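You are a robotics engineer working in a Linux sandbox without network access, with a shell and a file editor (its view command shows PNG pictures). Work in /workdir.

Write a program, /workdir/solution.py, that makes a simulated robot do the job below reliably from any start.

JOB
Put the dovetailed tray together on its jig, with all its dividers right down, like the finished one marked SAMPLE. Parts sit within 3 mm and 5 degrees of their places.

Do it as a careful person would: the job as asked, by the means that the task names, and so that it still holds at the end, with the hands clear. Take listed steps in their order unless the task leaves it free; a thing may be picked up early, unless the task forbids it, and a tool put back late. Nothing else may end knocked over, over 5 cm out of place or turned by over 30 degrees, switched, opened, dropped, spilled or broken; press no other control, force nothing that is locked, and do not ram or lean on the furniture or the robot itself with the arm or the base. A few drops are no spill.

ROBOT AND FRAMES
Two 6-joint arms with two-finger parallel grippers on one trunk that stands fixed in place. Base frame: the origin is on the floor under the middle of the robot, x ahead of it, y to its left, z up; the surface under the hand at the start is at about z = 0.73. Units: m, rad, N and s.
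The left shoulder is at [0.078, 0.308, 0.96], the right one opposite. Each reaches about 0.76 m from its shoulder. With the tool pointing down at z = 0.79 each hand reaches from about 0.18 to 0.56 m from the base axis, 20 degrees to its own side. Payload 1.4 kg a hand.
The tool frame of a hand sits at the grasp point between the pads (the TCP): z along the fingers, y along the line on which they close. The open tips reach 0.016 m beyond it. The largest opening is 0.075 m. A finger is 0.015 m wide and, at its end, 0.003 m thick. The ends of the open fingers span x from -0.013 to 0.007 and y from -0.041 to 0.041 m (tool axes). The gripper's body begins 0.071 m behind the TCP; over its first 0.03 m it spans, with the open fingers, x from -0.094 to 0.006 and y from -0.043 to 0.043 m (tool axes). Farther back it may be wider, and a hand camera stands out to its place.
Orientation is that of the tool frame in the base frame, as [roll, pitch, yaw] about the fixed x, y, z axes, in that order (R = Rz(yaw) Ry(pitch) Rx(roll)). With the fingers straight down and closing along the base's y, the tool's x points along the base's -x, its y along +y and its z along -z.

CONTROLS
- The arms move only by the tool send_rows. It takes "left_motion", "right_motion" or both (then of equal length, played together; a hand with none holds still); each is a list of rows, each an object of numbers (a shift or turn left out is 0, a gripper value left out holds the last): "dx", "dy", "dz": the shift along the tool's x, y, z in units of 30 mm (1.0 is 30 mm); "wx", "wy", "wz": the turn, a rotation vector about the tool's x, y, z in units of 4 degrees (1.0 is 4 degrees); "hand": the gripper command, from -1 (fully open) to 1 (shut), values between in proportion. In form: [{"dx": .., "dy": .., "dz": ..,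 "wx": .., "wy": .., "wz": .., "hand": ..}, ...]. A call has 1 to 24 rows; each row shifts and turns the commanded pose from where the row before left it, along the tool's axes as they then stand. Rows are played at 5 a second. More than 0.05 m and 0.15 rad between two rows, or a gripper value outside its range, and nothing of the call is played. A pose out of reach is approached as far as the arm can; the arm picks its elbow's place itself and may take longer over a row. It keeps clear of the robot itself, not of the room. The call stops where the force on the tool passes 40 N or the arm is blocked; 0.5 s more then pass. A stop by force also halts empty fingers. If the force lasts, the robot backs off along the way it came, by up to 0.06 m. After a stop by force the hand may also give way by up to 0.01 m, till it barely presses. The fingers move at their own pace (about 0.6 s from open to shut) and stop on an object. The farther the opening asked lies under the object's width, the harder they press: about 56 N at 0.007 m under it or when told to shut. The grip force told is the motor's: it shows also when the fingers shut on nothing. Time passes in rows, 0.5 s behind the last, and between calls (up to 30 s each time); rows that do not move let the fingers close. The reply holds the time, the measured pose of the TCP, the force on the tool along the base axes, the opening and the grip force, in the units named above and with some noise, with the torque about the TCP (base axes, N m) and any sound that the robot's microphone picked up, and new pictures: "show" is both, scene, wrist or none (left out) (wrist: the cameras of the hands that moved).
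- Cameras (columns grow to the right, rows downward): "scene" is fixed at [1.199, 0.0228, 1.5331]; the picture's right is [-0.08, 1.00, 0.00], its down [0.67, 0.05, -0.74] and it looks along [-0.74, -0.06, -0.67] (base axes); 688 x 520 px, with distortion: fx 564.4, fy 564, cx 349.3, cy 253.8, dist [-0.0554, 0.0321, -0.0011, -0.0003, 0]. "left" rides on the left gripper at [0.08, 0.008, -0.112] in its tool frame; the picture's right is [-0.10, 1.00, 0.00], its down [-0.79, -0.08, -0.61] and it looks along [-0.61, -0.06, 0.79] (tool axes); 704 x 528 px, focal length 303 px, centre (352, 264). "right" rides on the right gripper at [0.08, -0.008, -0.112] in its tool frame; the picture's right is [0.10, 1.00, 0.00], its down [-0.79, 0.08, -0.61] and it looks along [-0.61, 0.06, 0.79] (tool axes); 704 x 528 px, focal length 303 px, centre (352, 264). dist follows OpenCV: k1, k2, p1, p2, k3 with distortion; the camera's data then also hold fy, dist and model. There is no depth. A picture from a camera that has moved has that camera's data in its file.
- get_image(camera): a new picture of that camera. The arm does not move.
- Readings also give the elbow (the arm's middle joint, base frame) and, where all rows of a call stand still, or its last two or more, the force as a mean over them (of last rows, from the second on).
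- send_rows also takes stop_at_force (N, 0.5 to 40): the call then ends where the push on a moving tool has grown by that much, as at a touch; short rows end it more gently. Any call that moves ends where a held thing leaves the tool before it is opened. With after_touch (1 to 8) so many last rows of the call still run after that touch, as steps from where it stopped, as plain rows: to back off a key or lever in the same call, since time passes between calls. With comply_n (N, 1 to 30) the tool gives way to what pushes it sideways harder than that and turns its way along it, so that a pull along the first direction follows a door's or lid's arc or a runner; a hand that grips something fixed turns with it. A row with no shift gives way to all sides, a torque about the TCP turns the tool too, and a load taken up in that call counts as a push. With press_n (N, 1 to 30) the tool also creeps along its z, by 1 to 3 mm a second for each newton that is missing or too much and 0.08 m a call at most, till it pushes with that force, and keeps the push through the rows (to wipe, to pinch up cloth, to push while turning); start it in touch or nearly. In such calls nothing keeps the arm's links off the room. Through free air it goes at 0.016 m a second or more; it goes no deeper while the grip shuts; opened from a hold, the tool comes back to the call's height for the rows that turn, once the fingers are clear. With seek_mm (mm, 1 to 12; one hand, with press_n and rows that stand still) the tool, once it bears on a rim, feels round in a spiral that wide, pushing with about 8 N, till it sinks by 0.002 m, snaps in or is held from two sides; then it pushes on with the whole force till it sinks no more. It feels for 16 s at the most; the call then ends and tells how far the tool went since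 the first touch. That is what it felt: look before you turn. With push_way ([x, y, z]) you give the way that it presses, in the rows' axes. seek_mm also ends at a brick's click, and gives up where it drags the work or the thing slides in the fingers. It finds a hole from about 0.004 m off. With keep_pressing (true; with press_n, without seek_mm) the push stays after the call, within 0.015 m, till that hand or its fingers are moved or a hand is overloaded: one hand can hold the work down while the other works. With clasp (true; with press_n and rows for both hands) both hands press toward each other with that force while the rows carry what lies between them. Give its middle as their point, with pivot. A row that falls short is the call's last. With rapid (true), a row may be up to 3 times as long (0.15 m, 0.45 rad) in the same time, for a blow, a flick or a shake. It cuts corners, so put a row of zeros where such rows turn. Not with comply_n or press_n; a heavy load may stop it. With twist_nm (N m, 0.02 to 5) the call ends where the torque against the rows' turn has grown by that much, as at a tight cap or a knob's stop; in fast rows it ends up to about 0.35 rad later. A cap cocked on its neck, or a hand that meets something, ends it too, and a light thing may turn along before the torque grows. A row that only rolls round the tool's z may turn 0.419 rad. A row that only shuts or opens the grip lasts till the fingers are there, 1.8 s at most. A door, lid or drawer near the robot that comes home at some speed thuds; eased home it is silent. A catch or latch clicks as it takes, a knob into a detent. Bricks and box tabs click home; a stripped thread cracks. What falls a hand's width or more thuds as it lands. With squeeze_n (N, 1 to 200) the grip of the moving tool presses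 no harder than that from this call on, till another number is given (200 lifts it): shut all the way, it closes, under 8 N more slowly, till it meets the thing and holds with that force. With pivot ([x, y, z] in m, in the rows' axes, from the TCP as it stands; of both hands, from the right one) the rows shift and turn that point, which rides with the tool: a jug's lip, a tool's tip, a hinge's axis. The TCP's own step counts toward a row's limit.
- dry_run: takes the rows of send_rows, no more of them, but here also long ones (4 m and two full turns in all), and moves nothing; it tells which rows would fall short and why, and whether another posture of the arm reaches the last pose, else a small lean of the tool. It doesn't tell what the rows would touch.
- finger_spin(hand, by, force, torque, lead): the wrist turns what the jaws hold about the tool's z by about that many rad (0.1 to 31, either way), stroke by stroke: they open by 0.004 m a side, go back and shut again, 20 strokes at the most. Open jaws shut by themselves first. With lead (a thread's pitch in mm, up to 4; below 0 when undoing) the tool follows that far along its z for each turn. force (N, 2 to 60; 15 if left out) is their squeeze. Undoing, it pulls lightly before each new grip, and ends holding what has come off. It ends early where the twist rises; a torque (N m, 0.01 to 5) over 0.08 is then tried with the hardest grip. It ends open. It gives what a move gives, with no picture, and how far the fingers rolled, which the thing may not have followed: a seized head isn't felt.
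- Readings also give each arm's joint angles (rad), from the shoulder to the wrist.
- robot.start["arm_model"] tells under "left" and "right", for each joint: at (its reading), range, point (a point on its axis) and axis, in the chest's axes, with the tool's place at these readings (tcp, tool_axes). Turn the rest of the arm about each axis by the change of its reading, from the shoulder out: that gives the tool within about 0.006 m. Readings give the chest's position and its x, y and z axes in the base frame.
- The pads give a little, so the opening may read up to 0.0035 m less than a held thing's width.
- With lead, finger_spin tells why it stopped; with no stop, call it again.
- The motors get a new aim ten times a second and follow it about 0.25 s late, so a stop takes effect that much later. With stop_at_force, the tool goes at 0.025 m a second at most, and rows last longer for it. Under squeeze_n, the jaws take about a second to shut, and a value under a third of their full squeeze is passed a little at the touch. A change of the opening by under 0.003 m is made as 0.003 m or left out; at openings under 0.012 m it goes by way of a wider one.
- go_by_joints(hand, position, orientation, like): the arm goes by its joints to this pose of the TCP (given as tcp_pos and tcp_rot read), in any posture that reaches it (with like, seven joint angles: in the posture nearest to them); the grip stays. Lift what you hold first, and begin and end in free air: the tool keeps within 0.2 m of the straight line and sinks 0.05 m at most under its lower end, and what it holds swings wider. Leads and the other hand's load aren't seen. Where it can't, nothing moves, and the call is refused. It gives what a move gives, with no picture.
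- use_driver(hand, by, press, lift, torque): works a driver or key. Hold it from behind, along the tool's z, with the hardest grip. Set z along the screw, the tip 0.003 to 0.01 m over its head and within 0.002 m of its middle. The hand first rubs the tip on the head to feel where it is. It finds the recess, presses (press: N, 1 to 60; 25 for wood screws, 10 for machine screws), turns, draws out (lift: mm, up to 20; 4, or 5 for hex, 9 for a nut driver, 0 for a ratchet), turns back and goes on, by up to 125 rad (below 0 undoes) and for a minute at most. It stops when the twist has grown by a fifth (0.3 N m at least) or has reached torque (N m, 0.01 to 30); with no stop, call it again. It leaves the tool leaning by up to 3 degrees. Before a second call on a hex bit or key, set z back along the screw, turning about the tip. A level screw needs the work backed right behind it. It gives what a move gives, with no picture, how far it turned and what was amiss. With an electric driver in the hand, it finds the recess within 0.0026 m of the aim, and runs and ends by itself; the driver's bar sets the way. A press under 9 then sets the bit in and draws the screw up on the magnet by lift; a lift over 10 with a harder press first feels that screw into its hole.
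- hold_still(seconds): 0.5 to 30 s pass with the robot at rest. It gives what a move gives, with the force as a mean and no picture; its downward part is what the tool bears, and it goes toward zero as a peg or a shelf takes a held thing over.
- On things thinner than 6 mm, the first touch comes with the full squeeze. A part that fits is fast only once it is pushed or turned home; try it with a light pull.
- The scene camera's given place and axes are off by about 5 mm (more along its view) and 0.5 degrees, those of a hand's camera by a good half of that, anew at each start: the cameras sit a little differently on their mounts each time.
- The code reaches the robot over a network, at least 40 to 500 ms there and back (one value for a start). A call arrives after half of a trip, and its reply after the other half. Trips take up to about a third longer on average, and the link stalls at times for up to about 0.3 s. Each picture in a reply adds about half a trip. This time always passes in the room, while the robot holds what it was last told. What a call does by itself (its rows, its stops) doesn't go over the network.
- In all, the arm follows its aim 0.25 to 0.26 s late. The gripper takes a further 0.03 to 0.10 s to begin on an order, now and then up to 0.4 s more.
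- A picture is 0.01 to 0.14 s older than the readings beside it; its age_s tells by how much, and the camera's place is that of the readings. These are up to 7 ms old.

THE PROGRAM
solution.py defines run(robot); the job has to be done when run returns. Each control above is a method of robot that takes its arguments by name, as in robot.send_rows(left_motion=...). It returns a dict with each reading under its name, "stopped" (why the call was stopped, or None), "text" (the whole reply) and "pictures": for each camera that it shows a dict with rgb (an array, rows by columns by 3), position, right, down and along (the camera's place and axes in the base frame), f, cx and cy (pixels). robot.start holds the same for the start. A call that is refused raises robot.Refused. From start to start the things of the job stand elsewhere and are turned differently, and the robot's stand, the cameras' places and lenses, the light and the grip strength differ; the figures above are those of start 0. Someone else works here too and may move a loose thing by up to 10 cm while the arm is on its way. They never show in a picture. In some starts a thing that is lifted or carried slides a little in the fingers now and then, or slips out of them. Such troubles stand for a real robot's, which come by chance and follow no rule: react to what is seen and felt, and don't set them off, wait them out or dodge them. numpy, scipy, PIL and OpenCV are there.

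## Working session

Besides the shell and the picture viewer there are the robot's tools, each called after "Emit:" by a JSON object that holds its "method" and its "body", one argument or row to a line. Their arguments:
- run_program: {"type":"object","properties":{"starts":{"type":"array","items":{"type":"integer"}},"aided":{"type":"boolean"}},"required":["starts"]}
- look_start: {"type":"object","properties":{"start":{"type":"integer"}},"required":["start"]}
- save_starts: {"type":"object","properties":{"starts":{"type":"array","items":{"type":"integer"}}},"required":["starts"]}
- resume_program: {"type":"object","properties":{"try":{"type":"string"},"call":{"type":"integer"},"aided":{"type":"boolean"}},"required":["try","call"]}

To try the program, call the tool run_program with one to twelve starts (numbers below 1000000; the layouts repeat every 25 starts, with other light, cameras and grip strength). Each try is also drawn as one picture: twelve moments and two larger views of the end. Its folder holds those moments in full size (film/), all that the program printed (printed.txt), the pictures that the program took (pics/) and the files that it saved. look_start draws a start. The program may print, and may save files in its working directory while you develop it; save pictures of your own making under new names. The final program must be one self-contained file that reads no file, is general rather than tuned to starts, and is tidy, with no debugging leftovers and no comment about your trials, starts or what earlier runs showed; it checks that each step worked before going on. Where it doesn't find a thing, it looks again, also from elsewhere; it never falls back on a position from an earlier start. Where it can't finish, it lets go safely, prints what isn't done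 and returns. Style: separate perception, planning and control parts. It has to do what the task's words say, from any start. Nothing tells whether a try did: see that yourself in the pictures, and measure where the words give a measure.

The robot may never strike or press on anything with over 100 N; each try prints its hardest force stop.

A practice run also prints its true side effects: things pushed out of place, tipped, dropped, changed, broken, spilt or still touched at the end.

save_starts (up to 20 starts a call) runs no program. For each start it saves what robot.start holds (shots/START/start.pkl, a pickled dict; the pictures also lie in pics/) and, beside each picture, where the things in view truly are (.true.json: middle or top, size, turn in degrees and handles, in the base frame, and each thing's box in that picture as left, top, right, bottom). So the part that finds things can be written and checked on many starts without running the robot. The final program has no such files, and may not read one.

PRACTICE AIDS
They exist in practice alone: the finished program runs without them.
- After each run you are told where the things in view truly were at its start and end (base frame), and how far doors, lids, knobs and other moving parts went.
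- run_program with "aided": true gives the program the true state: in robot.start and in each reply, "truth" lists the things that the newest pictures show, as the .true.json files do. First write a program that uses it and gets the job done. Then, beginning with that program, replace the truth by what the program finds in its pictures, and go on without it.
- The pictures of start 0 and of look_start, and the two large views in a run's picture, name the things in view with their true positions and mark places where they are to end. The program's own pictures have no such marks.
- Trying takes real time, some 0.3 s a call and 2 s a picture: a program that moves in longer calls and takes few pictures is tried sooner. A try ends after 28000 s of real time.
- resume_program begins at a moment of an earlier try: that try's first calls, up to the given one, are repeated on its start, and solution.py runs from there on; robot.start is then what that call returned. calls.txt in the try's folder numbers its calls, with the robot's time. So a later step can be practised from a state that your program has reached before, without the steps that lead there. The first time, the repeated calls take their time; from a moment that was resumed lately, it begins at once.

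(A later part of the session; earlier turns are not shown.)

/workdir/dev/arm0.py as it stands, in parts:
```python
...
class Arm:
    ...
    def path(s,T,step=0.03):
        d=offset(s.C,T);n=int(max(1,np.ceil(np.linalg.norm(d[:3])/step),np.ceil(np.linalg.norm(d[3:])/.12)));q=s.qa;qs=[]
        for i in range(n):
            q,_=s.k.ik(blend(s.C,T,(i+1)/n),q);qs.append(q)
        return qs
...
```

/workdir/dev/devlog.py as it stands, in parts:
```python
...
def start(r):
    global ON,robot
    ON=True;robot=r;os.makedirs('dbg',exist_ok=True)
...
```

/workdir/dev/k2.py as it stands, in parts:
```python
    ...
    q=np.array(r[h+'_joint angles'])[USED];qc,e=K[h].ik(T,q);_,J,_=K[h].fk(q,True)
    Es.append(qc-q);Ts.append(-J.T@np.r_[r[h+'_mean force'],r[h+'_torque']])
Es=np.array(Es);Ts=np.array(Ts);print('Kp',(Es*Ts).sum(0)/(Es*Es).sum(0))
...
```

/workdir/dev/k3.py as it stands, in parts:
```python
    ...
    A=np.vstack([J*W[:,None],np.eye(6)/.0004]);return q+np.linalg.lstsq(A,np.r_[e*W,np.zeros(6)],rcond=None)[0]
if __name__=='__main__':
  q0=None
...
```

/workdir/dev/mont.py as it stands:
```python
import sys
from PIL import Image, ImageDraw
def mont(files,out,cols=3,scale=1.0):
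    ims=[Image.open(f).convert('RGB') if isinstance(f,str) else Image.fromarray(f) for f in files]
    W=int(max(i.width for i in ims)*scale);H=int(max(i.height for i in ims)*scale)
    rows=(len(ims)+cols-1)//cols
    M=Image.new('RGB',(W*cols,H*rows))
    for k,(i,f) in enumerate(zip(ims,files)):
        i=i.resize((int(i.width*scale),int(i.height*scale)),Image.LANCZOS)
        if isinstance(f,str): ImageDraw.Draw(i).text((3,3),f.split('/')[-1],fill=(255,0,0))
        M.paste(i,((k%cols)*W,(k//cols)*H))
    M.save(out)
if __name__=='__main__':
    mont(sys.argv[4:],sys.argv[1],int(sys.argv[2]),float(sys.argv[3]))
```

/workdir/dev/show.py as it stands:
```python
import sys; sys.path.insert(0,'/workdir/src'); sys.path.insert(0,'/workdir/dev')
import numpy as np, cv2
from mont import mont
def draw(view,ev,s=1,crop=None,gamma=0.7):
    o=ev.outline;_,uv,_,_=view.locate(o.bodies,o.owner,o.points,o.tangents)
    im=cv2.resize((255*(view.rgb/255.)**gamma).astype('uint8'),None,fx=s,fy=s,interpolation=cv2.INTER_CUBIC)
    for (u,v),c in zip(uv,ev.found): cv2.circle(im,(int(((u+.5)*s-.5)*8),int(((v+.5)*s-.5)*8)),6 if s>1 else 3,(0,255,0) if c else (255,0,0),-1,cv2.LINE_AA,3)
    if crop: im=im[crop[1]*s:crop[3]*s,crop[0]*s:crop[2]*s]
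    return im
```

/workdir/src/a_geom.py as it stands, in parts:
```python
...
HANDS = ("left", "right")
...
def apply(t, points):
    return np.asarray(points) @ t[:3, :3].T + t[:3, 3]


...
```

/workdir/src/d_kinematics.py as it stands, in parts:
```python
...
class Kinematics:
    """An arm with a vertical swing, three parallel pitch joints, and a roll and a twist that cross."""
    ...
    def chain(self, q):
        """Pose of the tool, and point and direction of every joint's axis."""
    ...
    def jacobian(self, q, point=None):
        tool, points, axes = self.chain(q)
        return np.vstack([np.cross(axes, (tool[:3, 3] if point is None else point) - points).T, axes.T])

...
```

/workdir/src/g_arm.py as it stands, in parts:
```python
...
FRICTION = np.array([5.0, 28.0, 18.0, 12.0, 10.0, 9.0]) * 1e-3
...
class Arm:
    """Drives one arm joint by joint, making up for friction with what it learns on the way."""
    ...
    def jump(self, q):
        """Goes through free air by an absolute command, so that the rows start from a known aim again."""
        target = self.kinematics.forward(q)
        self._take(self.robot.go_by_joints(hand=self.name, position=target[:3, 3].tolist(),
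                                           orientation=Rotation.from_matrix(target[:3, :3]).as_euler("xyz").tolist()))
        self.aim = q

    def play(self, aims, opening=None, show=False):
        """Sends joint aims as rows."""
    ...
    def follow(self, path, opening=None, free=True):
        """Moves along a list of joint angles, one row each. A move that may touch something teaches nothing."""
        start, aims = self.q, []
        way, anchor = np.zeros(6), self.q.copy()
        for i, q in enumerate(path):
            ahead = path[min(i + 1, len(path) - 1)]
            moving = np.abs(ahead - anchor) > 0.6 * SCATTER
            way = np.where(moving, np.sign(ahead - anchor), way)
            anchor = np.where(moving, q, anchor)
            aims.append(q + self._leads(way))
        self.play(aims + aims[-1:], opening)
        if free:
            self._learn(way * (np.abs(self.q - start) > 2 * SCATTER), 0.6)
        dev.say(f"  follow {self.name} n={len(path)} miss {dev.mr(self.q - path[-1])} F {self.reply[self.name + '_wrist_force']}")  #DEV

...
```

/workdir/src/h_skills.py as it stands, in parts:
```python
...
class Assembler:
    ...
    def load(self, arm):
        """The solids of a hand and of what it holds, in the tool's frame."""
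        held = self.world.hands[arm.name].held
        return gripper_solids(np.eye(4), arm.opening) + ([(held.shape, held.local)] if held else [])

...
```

View /workdir/runs/007_start3/film.png

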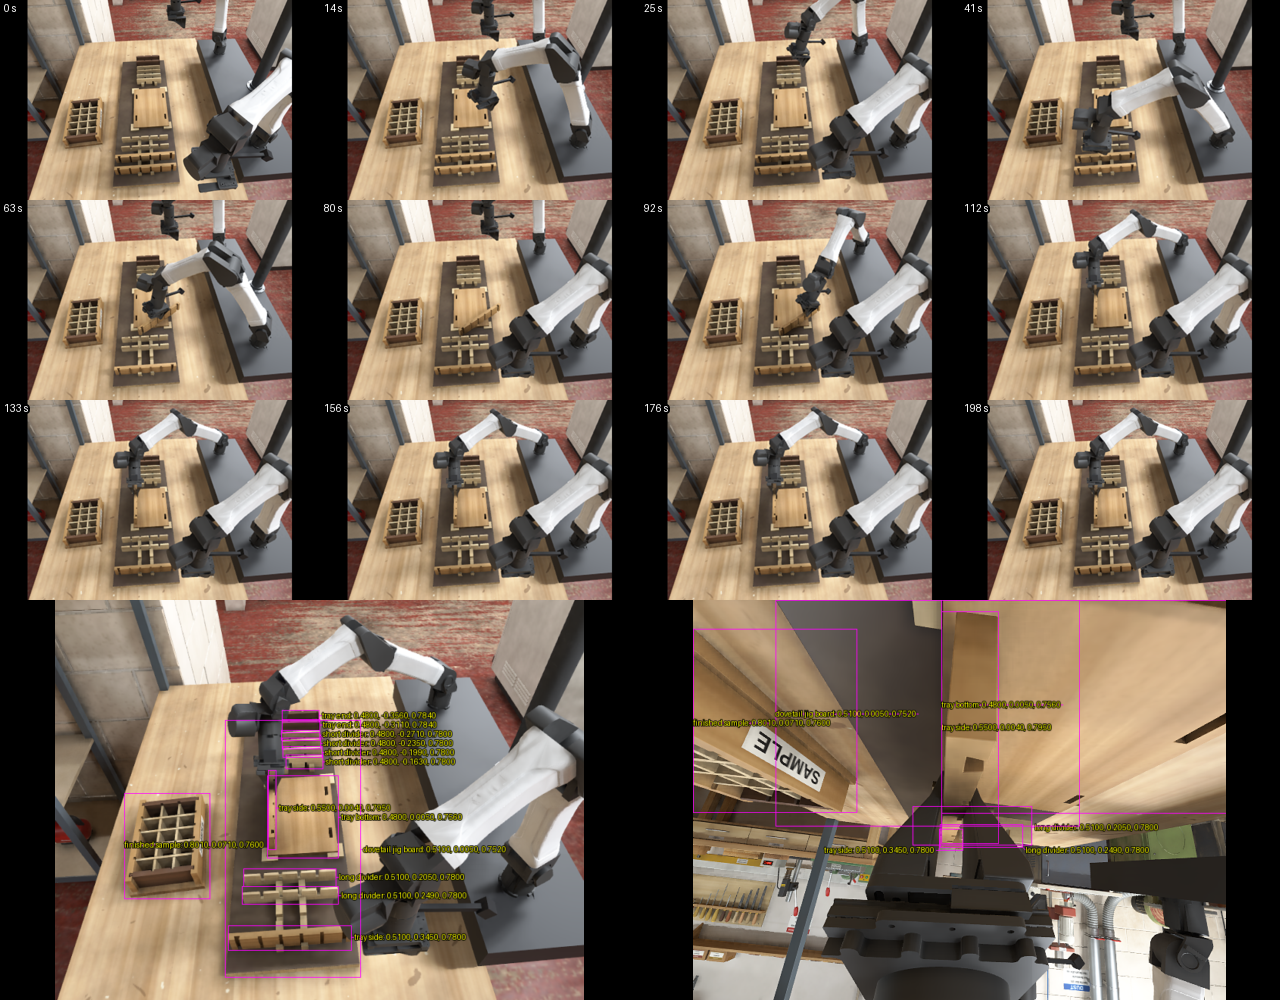

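```bash
cd /workdir && grep -nE -B3 "landed" runs/007_start3/dev.txt | tail -16 | cut -c1-170; python - <<'E'
import sys; sys.path.insert(0,'dev')
from mont import mont
mont([f'runs/007_start3/dbg/{n:03d}.jpg' for n in (11,17,23,29)],'pics/a.png',2,0.7)
E
```

```text
102:  landed [0.4 0.4 -2.1 1.0 -0.1 0.3]
--
185-    aligned [-0.4 0.2 0.7 0.1 -0.4 0.6]
186-  follow right n=5 miss [1 -12 -0 0 0 0] F [-5.7, -2.4, 0.8]
187-  pic 36 t=167 0.95/323 surprise [-0.5 -0.5 -1.0 0.1 -0.1 -0.0] held 0.65/146 [-0.2 0.1 -0.2 -0.0 0.2 0.1] off [0.0 0.1 0.0 -0.0 -0.0 0.1]
188:  landed [-0.3 0.2 0.0 0.8 0.1 0.1]
--
212-    aligned [-0.0 -0.3 -0.4 0.2 -0.9 0.2]
213-  follow right n=5 miss [-0 -16 5 -5 -1 -0] F [-8.4, -2.3, 0.9]
214-  pic 40 t=183 0.93/319 surprise [-1.4 -0.8 -1.5 0.1 0.0 -0.1] held 0.68/145 [-0.2 0.1 -0.2 -0.1 0.2 0.1] off [0.0 0.1 0.0 -0.1 -0.0 0.1]
215:  landed [0.3 -0.8 1.4 0.1 0.1 0.0]
--
232-    aligned [-0.5 0.6 0.5 0.3 -0.3 0.3]
233-  follow right n=5 miss [-2 -21 22 -14 -0 -1] F [-11.8, -4.1, 0.1]
234-  pic 43 t=195 0.95/323 surprise [-2.1 -0.1 -0.7 0.1 -0.1 -0.1] held 0.66/145 [-0.2 0.1 -0.1 -0.1 0.2 0.1] off [0.0 0.1 0.0 -0.1 -0.0 0.1]
235:  landed [-0.6 1.4 -0.4 0.2 0.1 -0.0]
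```

View /workdir/pics/a.png

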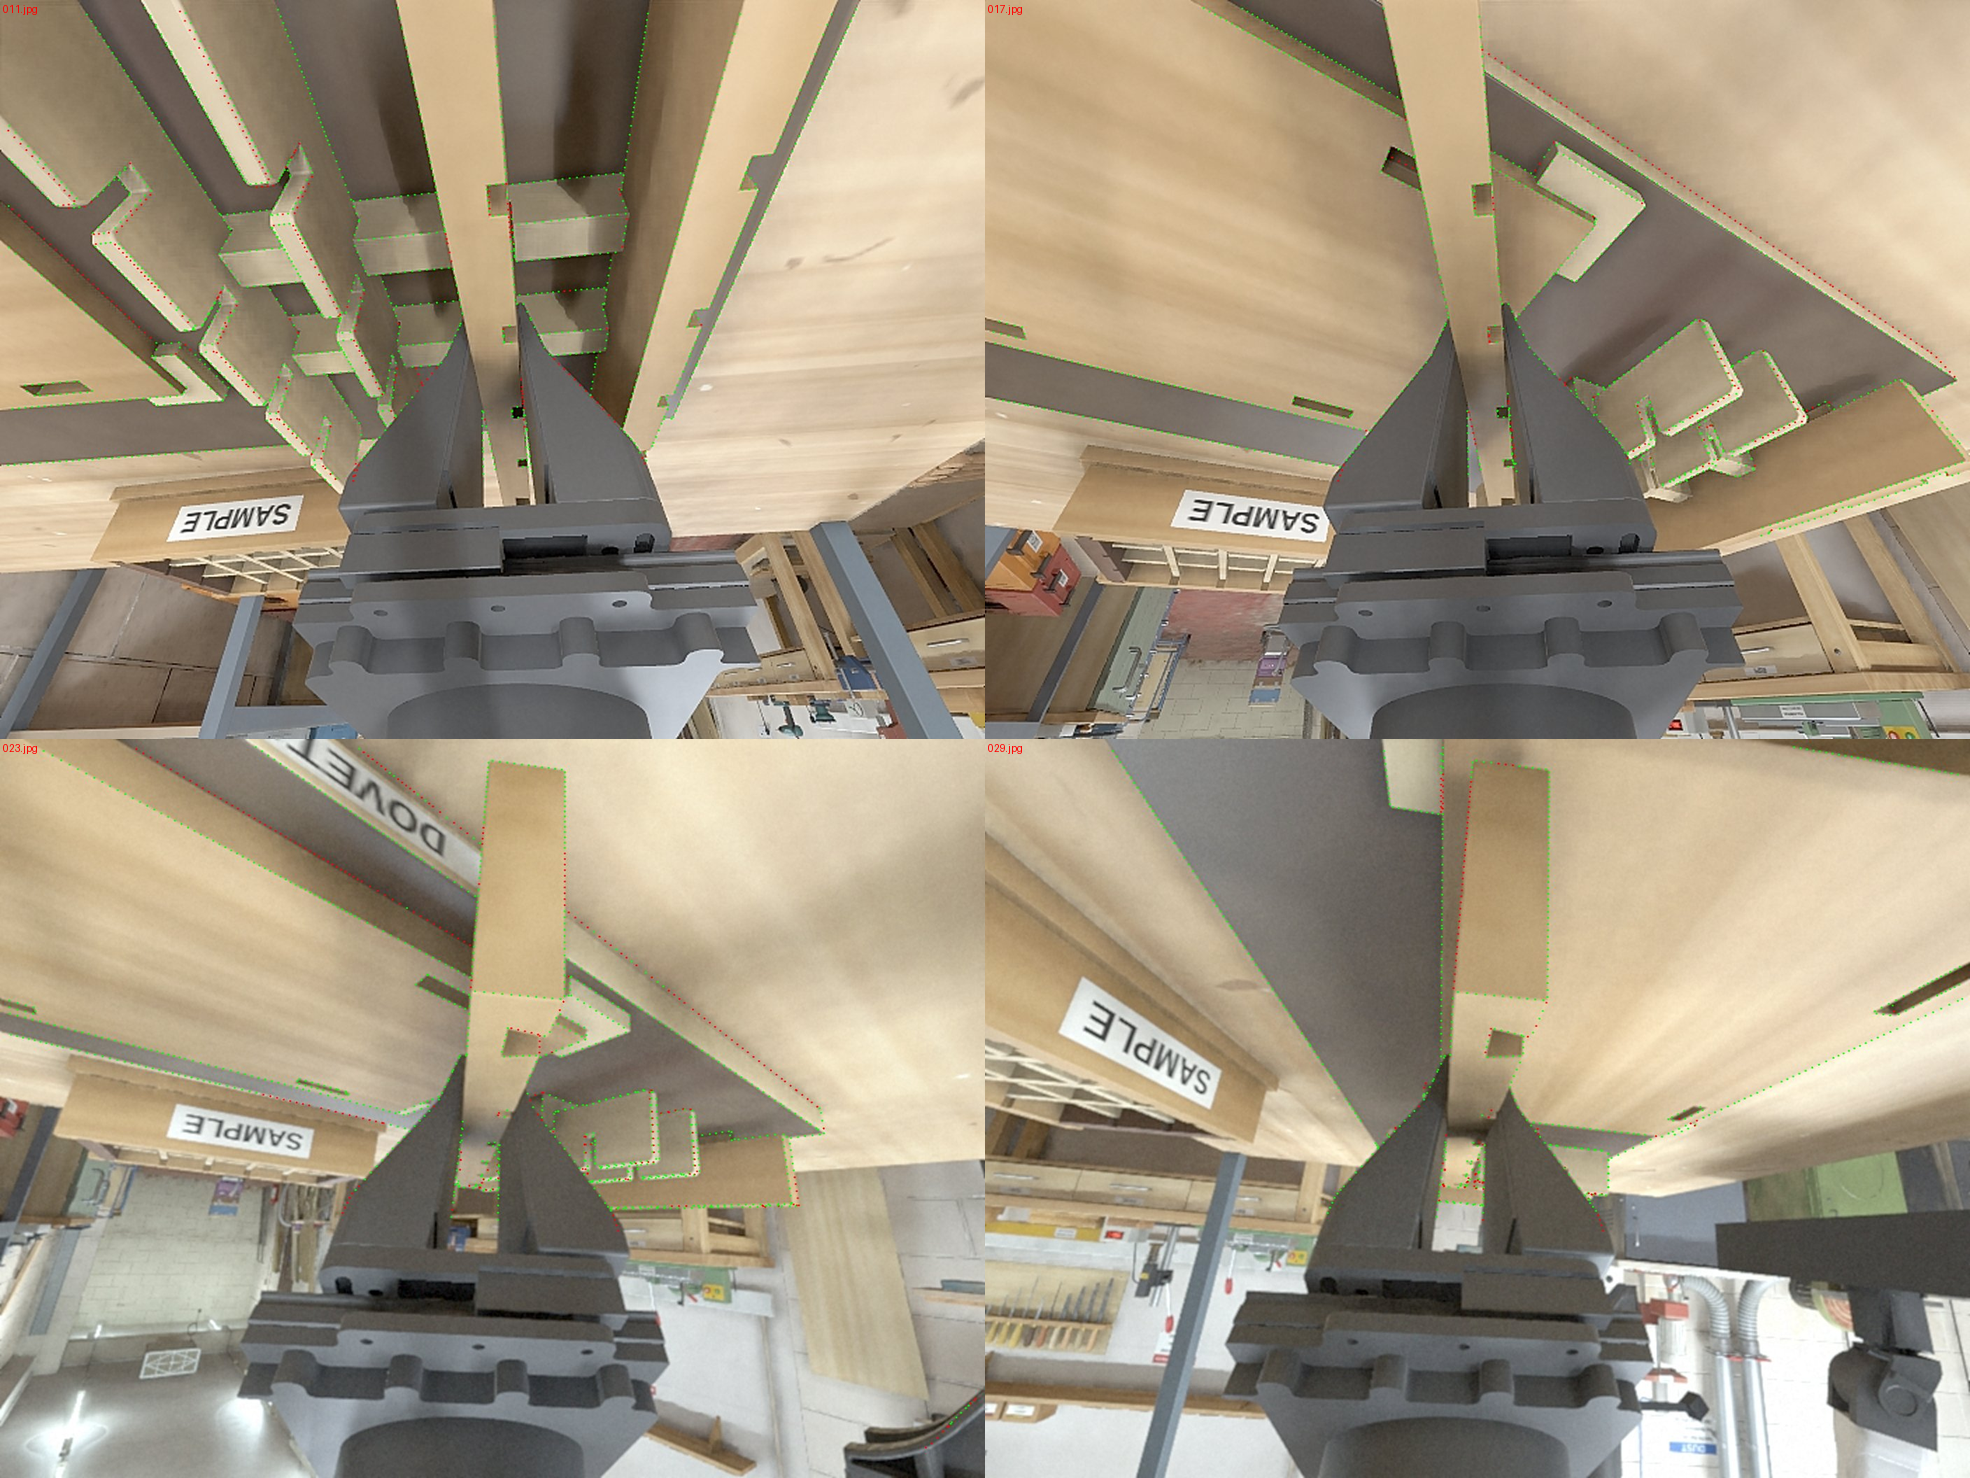

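```bash
cd /workdir && cat > dev/f1.py <<'E'
from show import *
import pickle
from d_kinematics import *
np.set_printoptions(suppress=True,linewidth=170,precision=2)
def plot(series,out,W=420,H=300,cols=3):
    ims=[]
    for title,sets in series:
        im=np.full((H,W,3),255,np.uint8);X=np.concatenate([s[0] for s in sets]);Y=np.concatenate([s[1] for s in sets])
        x0,x1,y0,y1=X.min(),X.max(),Y.min(),Y.max();fx=lambda x:int(15+(x-x0)/(x1-x0+1e-12)*(W-30));fy=lambda y:int(H-15-(y-y0)/(y1-y0+1e-12)*(H-40))
        cv2.line(im,(0,fy(0)),(W,fy(0)),(200,200,200));cv2.line(im,(fx(0),0),(fx(0),H),(200,200,200));cv2.rectangle(im,(0,0),(W-1,H-1),(0,0,0))
        for s,c in zip(sets,[(220,0,0),(0,0,220),(0,160,0),(200,120,0),(150,0,150),(0,150,150)]):
            for x,y in zip(s[0],s[1]): cv2.circle(im,(fx(x),fy(y)),2,c,-1)
        cv2.putText(im,f'{title} x[{x0:.3g},{x1:.3g}] y[{y0:.3g},{y1:.3g}]',(4,14),0,0.42,(0,0,0),1,cv2.LINE_AA);ims.append(im)
    mont(ims,out,cols)
if __name__=='__main__':
    s=pickle.load(open('shots/3/start.pkl','rb'));L=pickle.load(open('runs/007_start3/log.pkl','rb'))
    D={}
    for h in HANDS:
        k=Kinematics(s,h);E=[];T=[]
        for x in L:
            if x[0]=='play' and x[1]==h:
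                r=x[4];W=np.r_[r.get(h+'_mean force',r[h+'_wrist_force']),r[h+'_torque']]
                E.append(x[2]-x[3]);T.append(-k.jacobian(x[3]).T@W)
        D[h]=np.array(E),np.array(T)
        print(h,[np.polyfit(D[h][0][:,j],D[h][1][:,j],1) for j in range(6)])
    plot([(f'J{j+1}',[(D[h][0][:,j]*1000,D[h][1][:,j]) for h in HANDS]) for j in range(6)],'pics/a.png')
    print([x for x in L if x[0]=='play'][30][4]['text'])
E
python dev/f1.py
```

```text
left [array([31.76, -0.02]), array([17.73, -0.45]), array([102.38,  -0.4 ]), array([39.54, -0.27]), array([ 0.08, -0.03]), array([3.16, 0.05])]
right [array([58.78,  0.05]), array([15.23, -0.58]), array([54.67, -0.72]), array([16.66,  0.11]), array([ 5.12, -0.09]), array([10.16, -0.  ])]
clock: 100.2
left_tcp_pos: [0.3018, 0.4181, 0.9006]
left_tcp_rot: [3.138, 0.007, 3.138]
left_wrist_force: [6.3, 2.5, 0.6]
left_torque: [0.11, -0.01, 0.07]
left_grip_width: 0.0284
left_finger_force: 0.1
left_joint angles: [-0.391, 0.182, 0.0, 1.946, 1.007, 1.571, -0.394]
left_elbow: [0.1219, 0.3258, 1.22]
right_tcp_pos: [0.55, -0.0328, 0.8809]
right_tcp_rot: [-3.063, 0.64, -1.522]
right_wrist_force: [-14.4, -4.3, -2.9]
right_torque: [-0.1, -0.06, -0.09]
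right_grip_width: 0.0134
right_finger_force: 58.1
right_joint angles: [0.4, 1.019, 0.0, 0.745, 1.042, 1.009, -1.096]
right_elbow: [0.2858, -0.2051, 1.0981]
right joints allow a turn about the tool's z of: [0.349, -0.873]
chest position: [0.0001, 0.0001, 0.9599]
chest axes: [[1.0, 0.0, 0.0], [0.0, 1.0, 0.0], [0.0, 0.0, 1.0]]
```

View /workdir/pics/a.png

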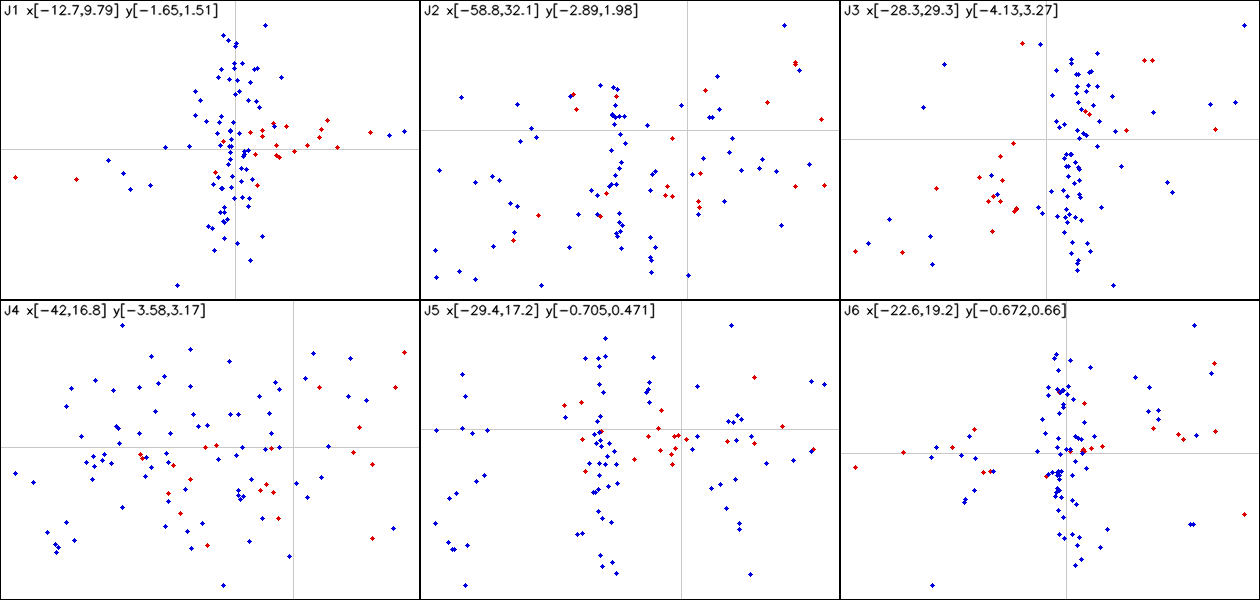

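```bash
cd /workdir && cat > dev/f2.py <<'E'
from f1 import *
import sys
s=pickle.load(open('shots/3/start.pkl','rb'));L=pickle.load(open('runs/007_start3/log.pkl','rb'))
D=[]
for h in HANDS:
    k=Kinematics(s,h)
    D=[(k.jacobian(x[3]),x[2]-x[3],np.r_[x[4][h+'_wrist_force'],x[4][h+'_torque']],x[3]) for x in L if x[0]=='play' and x[1]==h]
    def test(name,A,rows):
        X=np.vstack([np.hstack([A(J)*e,A(J)])[rows] for J,e,W,q in D]);y=np.concatenate([W[rows] for J,e,W,q in D])
        c=np.linalg.lstsq(X,y,rcond=None)[0];print(h,name,'rms',np.std(y-X@c).round(2),'of',np.std(y).round(2),c)
    test('pos',lambda J:np.linalg.pinv(J[:3].T),slice(0,3))
    for w in (1,.3,.1):
      for lam in (0,.02,.05,.1):
        S=np.diag([1,1,1,w,w,w]);test(f'6d w{w} l{lam}',lambda J:S@np.linalg.solve(S@J@J.T@S+lam**2*np.eye(6),S@J),slice(0,3))
    if h=='right':
        for J,e,W,q in D[22:50]: print((e*1000).round(),W)
E
python dev/f2.py
```

```text
left pos rms 1.92 of 3.39 [ -62.    -37.82 -156.57  -50.22   21.28   46.15    0.45    0.77   -0.4     0.73    0.37   -2.52]
left 6d w1 l0 rms 1.81 of 3.39 [-40.16 -37.97 -39.64   7.67  32.63  -2.91   7.25   0.52   0.71   0.6    0.07  -7.35]
left 6d w1 l0.02 rms 1.8 of 3.39 [-40.12 -38.91 -40.73   7.85  32.14  -2.99   7.12   0.49   0.69   0.57   0.07  -7.22]
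left 6d w1 l0.05 rms 1.76 of 3.39 [-40.37 -43.48 -46.4    8.81  30.4   -3.33   6.61   0.38   0.61   0.47   0.09  -6.71]
left 6d w1 l0.1 rms 1.69 of 3.39 [-45.98 -56.36 -66.15  11.68  32.91  -3.92   7.1    0.41   0.75   0.53   0.15  -7.25]
left 6d w0.3 l0 rms 1.81 of 3.39 [-40.16 -37.97 -39.64   7.67  32.63  -2.91   7.25   0.52   0.71   0.6    0.07  -7.35]
left 6d w0.3 l0.02 rms 1.79 of 3.39 [-37.82 -39.54 -41.31   7.89  23.99  -2.98   5.43   0.21   0.41   0.29   0.11  -5.52]
left 6d w0.3 l0.05 rms 1.73 of 3.39 [-36.55 -46.62 -50.21   9.35  -0.45  -2.49   1.57  -0.25   0.02  -0.16   0.24  -1.63]
left 6d w0.3 l0.1 rms 1.7 of 3.39 [-56.39 -61.13 -75.75   8.9   -3.45  -0.17   4.09   0.73   0.95   0.86   0.41  -4.53]
left 6d w0.1 l0 rms 1.81 of 3.39 [-40.16 -37.97 -39.64   7.67  32.63  -2.91   7.25   0.52   0.71   0.6    0.07  -7.35]
left 6d w0.1 l0.02 rms 1.75 of 3.39 [-36.11 -44.4  -46.93   8.83 -14.39  -1.54   0.27  -0.26  -0.    -0.17   0.28  -0.28]
left 6d w0.1 l0.05 rms 1.74 of 3.39 [-53.39 -55.01 -70.07  -0.99  41.8    2.47   3.71   0.96   0.85   1.07   0.59  -4.49]
left 6d w0.1 l0.1 rms 1.85 of 3.39 [ -65.63  -51.96 -117.38  -38.54   64.65   15.39    3.05    1.15    0.29    1.19    0.76   -5.12]
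right pos rms 3.36 of 4.16 [-102.19  -62.75 -104.53  -44.25  -75.4   -54.18    0.06    1.03   -1.56    1.87   -0.13   -0.24]
right 6d w1 l0 rms 3.18 of 4.16 [-16.33 -39.85  -4.17  16.08  12.61 -13.34   1.45  -0.5   -0.14  -0.29  -0.27  -1.53]
right 6d w1 l0.02 rms 3.19 of 4.16 [-17.2  -41.94  -4.89  16.81  10.14 -13.02   1.37  -0.47  -0.08  -0.22  -0.23  -1.45]
right 6d w1 l0.05 rms 3.21 of 4.16 [-20.46 -51.07  -8.98  19.31   0.71 -12.26   1.73  -0.61  -0.05  -0.19  -0.21  -1.82]
right 6d w1 l0.1 rms 3.32 of 4.16 [-26.22 -68.25 -25.94  17.34 -13.76 -12.42   5.04  -1.74  -0.89  -1.13  -0.81  -5.2 ]
right 6d w0.3 l0 rms 3.18 of 4.16 [-16.33 -39.85  -4.17  16.08  12.61 -13.34   1.45  -0.5   -0.14  -0.29  -0.27  -1.53]
right 6d w0.3 l0.02 rms 3.19 of 4.16 [-20.9  -43.21  -5.36  17.58   1.82 -10.81   0.52  -0.04   0.38   0.25   0.04  -0.57]
right 6d w0.3 l0.05 rms 3.24 of 4.16 [-36.19 -55.41 -11.56  18.55 -35.    -4.82   1.17   0.28   0.83   0.78   0.24  -1.14]
right 6d w0.3 l0.1 rms 3.36 of 4.16 [ -71.78  -72.14  -35.97  -13.91 -102.01    5.07    0.51    1.78    1.92    2.26    0.9    -0.13]
right 6d w0.1 l0 rms 3.18 of 4.16 [-16.33 -39.85  -4.17  16.08  12.61 -13.34   1.45  -0.5   -0.14  -0.29  -0.27  -1.53]
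right 6d w0.1 l0.02 rms 3.23 of 4.16 [-43.36 -51.17  -8.27  18.09 -55.06  -0.    -0.36   1.27   1.66   1.73   0.81   0.54]
right 6d w0.1 l0.05 rms 3.23 of 4.16 [-113.5   -67.74  -35.64  -41.69 -236.57   13.23   -2.36    4.37    2.73    4.95    2.72    3.81]
right 6d w0.1 l0.1 rms 3.29 of 4.16 [-165.54  -76.39  -89.14  -55.31 -317.92  -46.28   -1.97    3.4    -0.12    4.57    2.83    5.7 ]
[ -0. -45.   3.   5.   4.   3.] [ 0.9   0.   -4.5   0.09 -0.08  0.02]
[  0. -58.  19. -19.   5.   2.] [ 0.2   0.2  -5.4   0.06 -0.08  0.04]
[ -0. -49.   8. -42.  -8.   1.] [-1.6   0.3  -4.7  -0.05  0.07  0.02]
[ -0.  10.   3. -21.  -9.   2.] [-1.8  -1.5   0.4  -0.06  0.04  0.03]
[  1.   3.   6. -15.   6.   4.] [-11.5   -3.5    0.1    0.07  -0.06  -0.01]
[ -0. -45.  10. -30.  -8.   0.] [ 9.    2.2  -3.7  -0.08  0.09  0.02]
[  0.   6. -18.  -8.  -9.   2.] [ 4.2   0.9  -0.5  -0.06  0.07  0.02]
[  0. -39.   1. -10. -26.   3.] [10.3   3.1  -3.1  -0.11 -0.05 -0.05]
[  1.   7.   1. -10. -10.   9.] [ 3.1   1.6   1.   -0.08 -0.03  0.07]
[ -1. -14.   3. -14. -27. -14.] [ 3.    1.   -1.1  -0.13  0.05 -0.09]
[  1. -16.   5. -21. -10. -10.] [ 4.7   1.5  -0.5  -0.12  0.11 -0.07]
[ -0. -16.   6. -20. -27.   9.] [ 7.6   1.6  -0.4  -0.15  0.    0.  ]
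[  1. -16.   3.  -7. -10.  -0.] [-5.4  -1.6  -1.6  -0.04 -0.1  -0.06]
[ -2. -16.   5. -23. -29.  -2.] [ 2.6   0.   -1.8  -0.14  0.02  0.  ]
[  1. -16.   3. -26.   6.   1.] [-5.6  -3.   -1.9   0.09  0.04  0.03]
[  1. -16.  -1. -16. -10.  -1.] [-4.   -0.7  -2.5  -0.03  0.02 -0.03]
[  0. -17.   7.  -3. -10.  -1.] [ 7.    2.5  -0.5  -0.09 -0.08 -0.06]
[ -1. -15.   3.  -8. -10.  -1.] [-3.8  -2.3  -3.1  -0.03 -0.08 -0.08]
[  0. -16.   4. -23.   6.  -0.] [ 7.2   2.2  -0.3   0.01  0.14  0.01]
[ -0. -15.   3. -28. -10.  -1.] [ 0.1  -0.5  -0.9  -0.05  0.09 -0.05]
[ -1. -15.   3. -34. -10.  -1.] [-7.6  -2.5  -1.1  -0.01  0.07 -0.04]
[ -1. -17.  18. -39. -10.  -1.] [-3.2  -1.8  -0.5  -0.08  0.04 -0.02]
[ -0. -16.   5.  -3.   7.  -1.] [ 1.3   0.9  -0.6   0.08 -0.01  0.03]
[-1.  9.  4. -7. -9. -0.] [-10.5   -3.5    0.3   -0.03  -0.05  -0.01]
[ -0.   5.   7. -31. -26.  -2.] [-1.5  -0.1   1.1  -0.21  0.07 -0.02]
[  0. -15.   4.   8.  -8.   0.] [ 5.8   1.1  -1.2   0.01 -0.11 -0.02]
[ -0. -16.   3.  -6. -10.  -1.] [-3.3  -0.8  -2.5  -0.02 -0.1  -0.03]
[  1. -18.   6. -32. -10.  -1.] [ 1.5   1.4  -1.   -0.11  0.07 -0.04]
```

```bash
cd /workdir && cat > dev/f3.py <<'E'
from f1 import *
import sys
s=pickle.load(open('shots/3/start.pkl','rb'));L=pickle.load(open('runs/007_start3/log.pkl','rb'))
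D={}
for h in HANDS:
    k=Kinematics(s,h);E=[];T=[]
    for x in L:
        if x[0]=='play' and x[1]==h:
            r=x[4];F=np.array(r[h+'_wrist_force']);M=np.array(r[h+'_torque'])
            tool,P,A=k.chain(x[3]);w=apply(tool,k.wrist_in_tool)
            t=[-(A[j]@M+(A[j]@np.cross(P[3]-P[j],F) if j<3 else 0)) for j in range(6)]
            E.append(x[2]-x[3]);T.append(t)
    D[h]=np.array(E),np.array(T)
    print(h,[np.polyfit(D[h][0][:,j],D[h][1][:,j],1) for j in range(6)])
plot([(f'J{j+1}',[(D[h][0][:,j]*1000,D[h][1][:,j]) for h in HANDS]) for j in range(6)],'pics/a.png')
E
python dev/f3.py
```

```text
left [array([29.82, -0.01]), array([51.57,  0.05]), array([42.73, -0.14]), array([5.11, 0.02]), array([5.74, 0.  ]), array([5.11, 0.  ])]
right [array([42.9 ,  0.04]), array([52.19,  0.13]), array([ 9.05, -0.43]), array([3.7 , 0.04]), array([5.55, 0.01]), array([ 5.34, -0.01])]
```

View /workdir/pics/a.png

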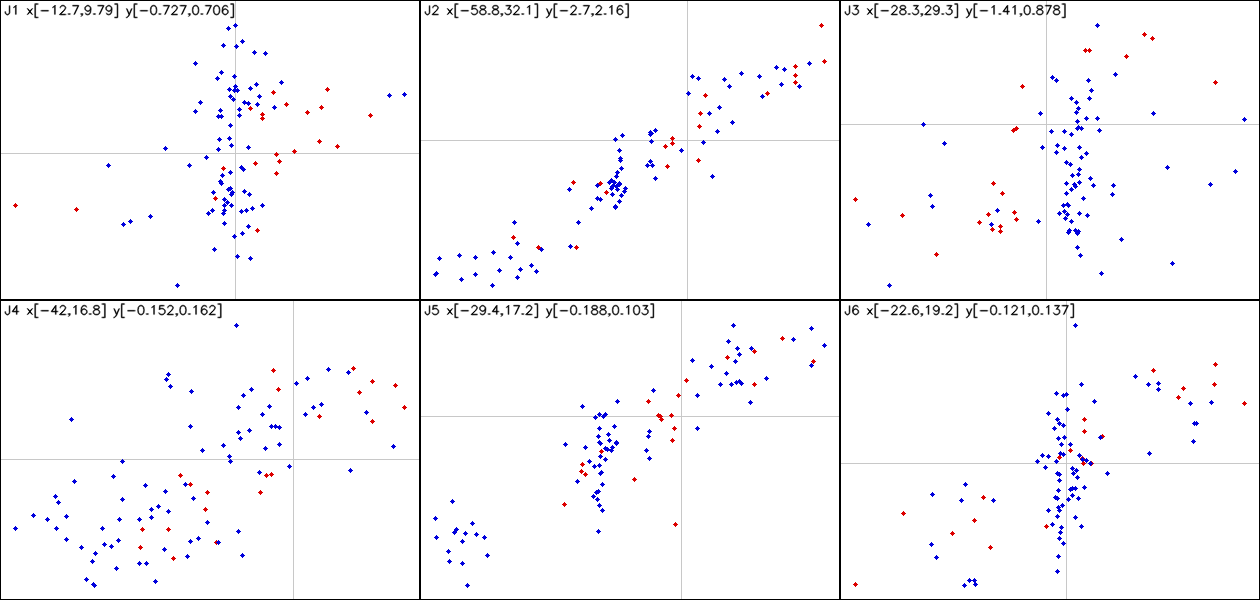

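```bash
cd /workdir && cat > solution.py <<'E'
import sys; sys.path.insert(0,'/workdir/src')
from g_arm import *
import pickle
def run(robot):
    rng=np.random.default_rng(0);out=[]
    a=Arm(robot,'right');k=a.kinematics
    for q0 in ([0.4,0.95,0.745,1.042,1.009,-1.096],[0.3,0.7,1.3,0.9,1.5,0.3]):
        q0=np.array(q0);a.jump(q0)
        for i in range(14): a.play([q0+FRICTION*(-1)**i*1.6*(1-i/14)]*1)
        base=a.q.copy()
        def rec(tag,aim,n=3):
            a.play([aim]*n);out.append((tag,aim.copy(),a.q.copy(),{x:y for x,y in a.reply.items() if x!='pictures'}))
        for i in range(4): rec('same',base)
        for j in range(6):
            for s in (.2,.4,.2,0,-.2,-.4,-.2,0): rec(f'j{j}',base+np.eye(6)[j]*FRICTION*s)
        for i in range(30):
            rec('rand',base+rng.uniform(-.4,.4,6)*FRICTION)
            if i%3==0: rec('back',base)
    pickle.dump((robot.start,out),open('log.pkl','wb'))
E
```

```text
(no output)
```

Emit:
{"method": "run_program", "body": {
  "starts": [3],
  "aided": true
}}

```text
start 3: the program ran to its end; ended at 275 s after 214 calls; force stops 0; side effects: none; picture: runs/008_start3/film.png
truly, at the start (base frame, m): tray side middle [0.51, 0.345, 0.78], turned 0.0 degrees; tray side middle [0.51, 0.295, 0.78], turned 0.0 degrees; tray end middle [0.48, -0.311, 0.784], turned -90.0 degrees; tray end middle [0.48, -0.356, 0.784], turned -90.0 degrees; long divider middle [0.51, 0.249, 0.78], turned 0.0 degrees; long divider middle [0.51, 0.205, 0.78], turned 0.0 degrees; short divider middle [0.48, -0.163, 0.78], turned 0.0 degrees; short divider middle [0.48, -0.199, 0.78], turned 0.0 degrees; short divider middle [0.48, -0.235, 0.78], turned 0.0 degrees; short divider middle [0.48, -0.271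, 0.78], turned 0.0 degrees
truly, at the end (base frame, m): tray side middle [0.51, 0.345, 0.78], turned 0.0 degrees; tray side middle [0.51, 0.295, 0.78], turned 0.0 degrees; tray end middle [0.48, -0.311, 0.784], turned -90.0 degrees; tray end middle [0.48, -0.356, 0.784], turned -90.0 degrees; long divider middle [0.51, 0.249, 0.78], turned 0.0 degrees; long divider middle [0.51, 0.205, 0.78], turned 0.0 degrees; short divider middle [0.48, -0.163, 0.78], turned 0.0 degrees; short divider middle [0.48, -0.199, 0.78], turned 0.0 degrees; short divider middle [0.48, -0.235, 0.78], turned 0.0 degrees; short divider middle [0.48, -0.271, 0.78], turned 0.0 degrees; tray bottom middle [0.48, 0.005, 0.756], turned -90.0 degrees; dovetail jig board middle [0.51, 0.005, 0.752], turned -90.0 degrees; finished sample middle [0.801, 0.071, 0.76], turned -86.0 degrees
```

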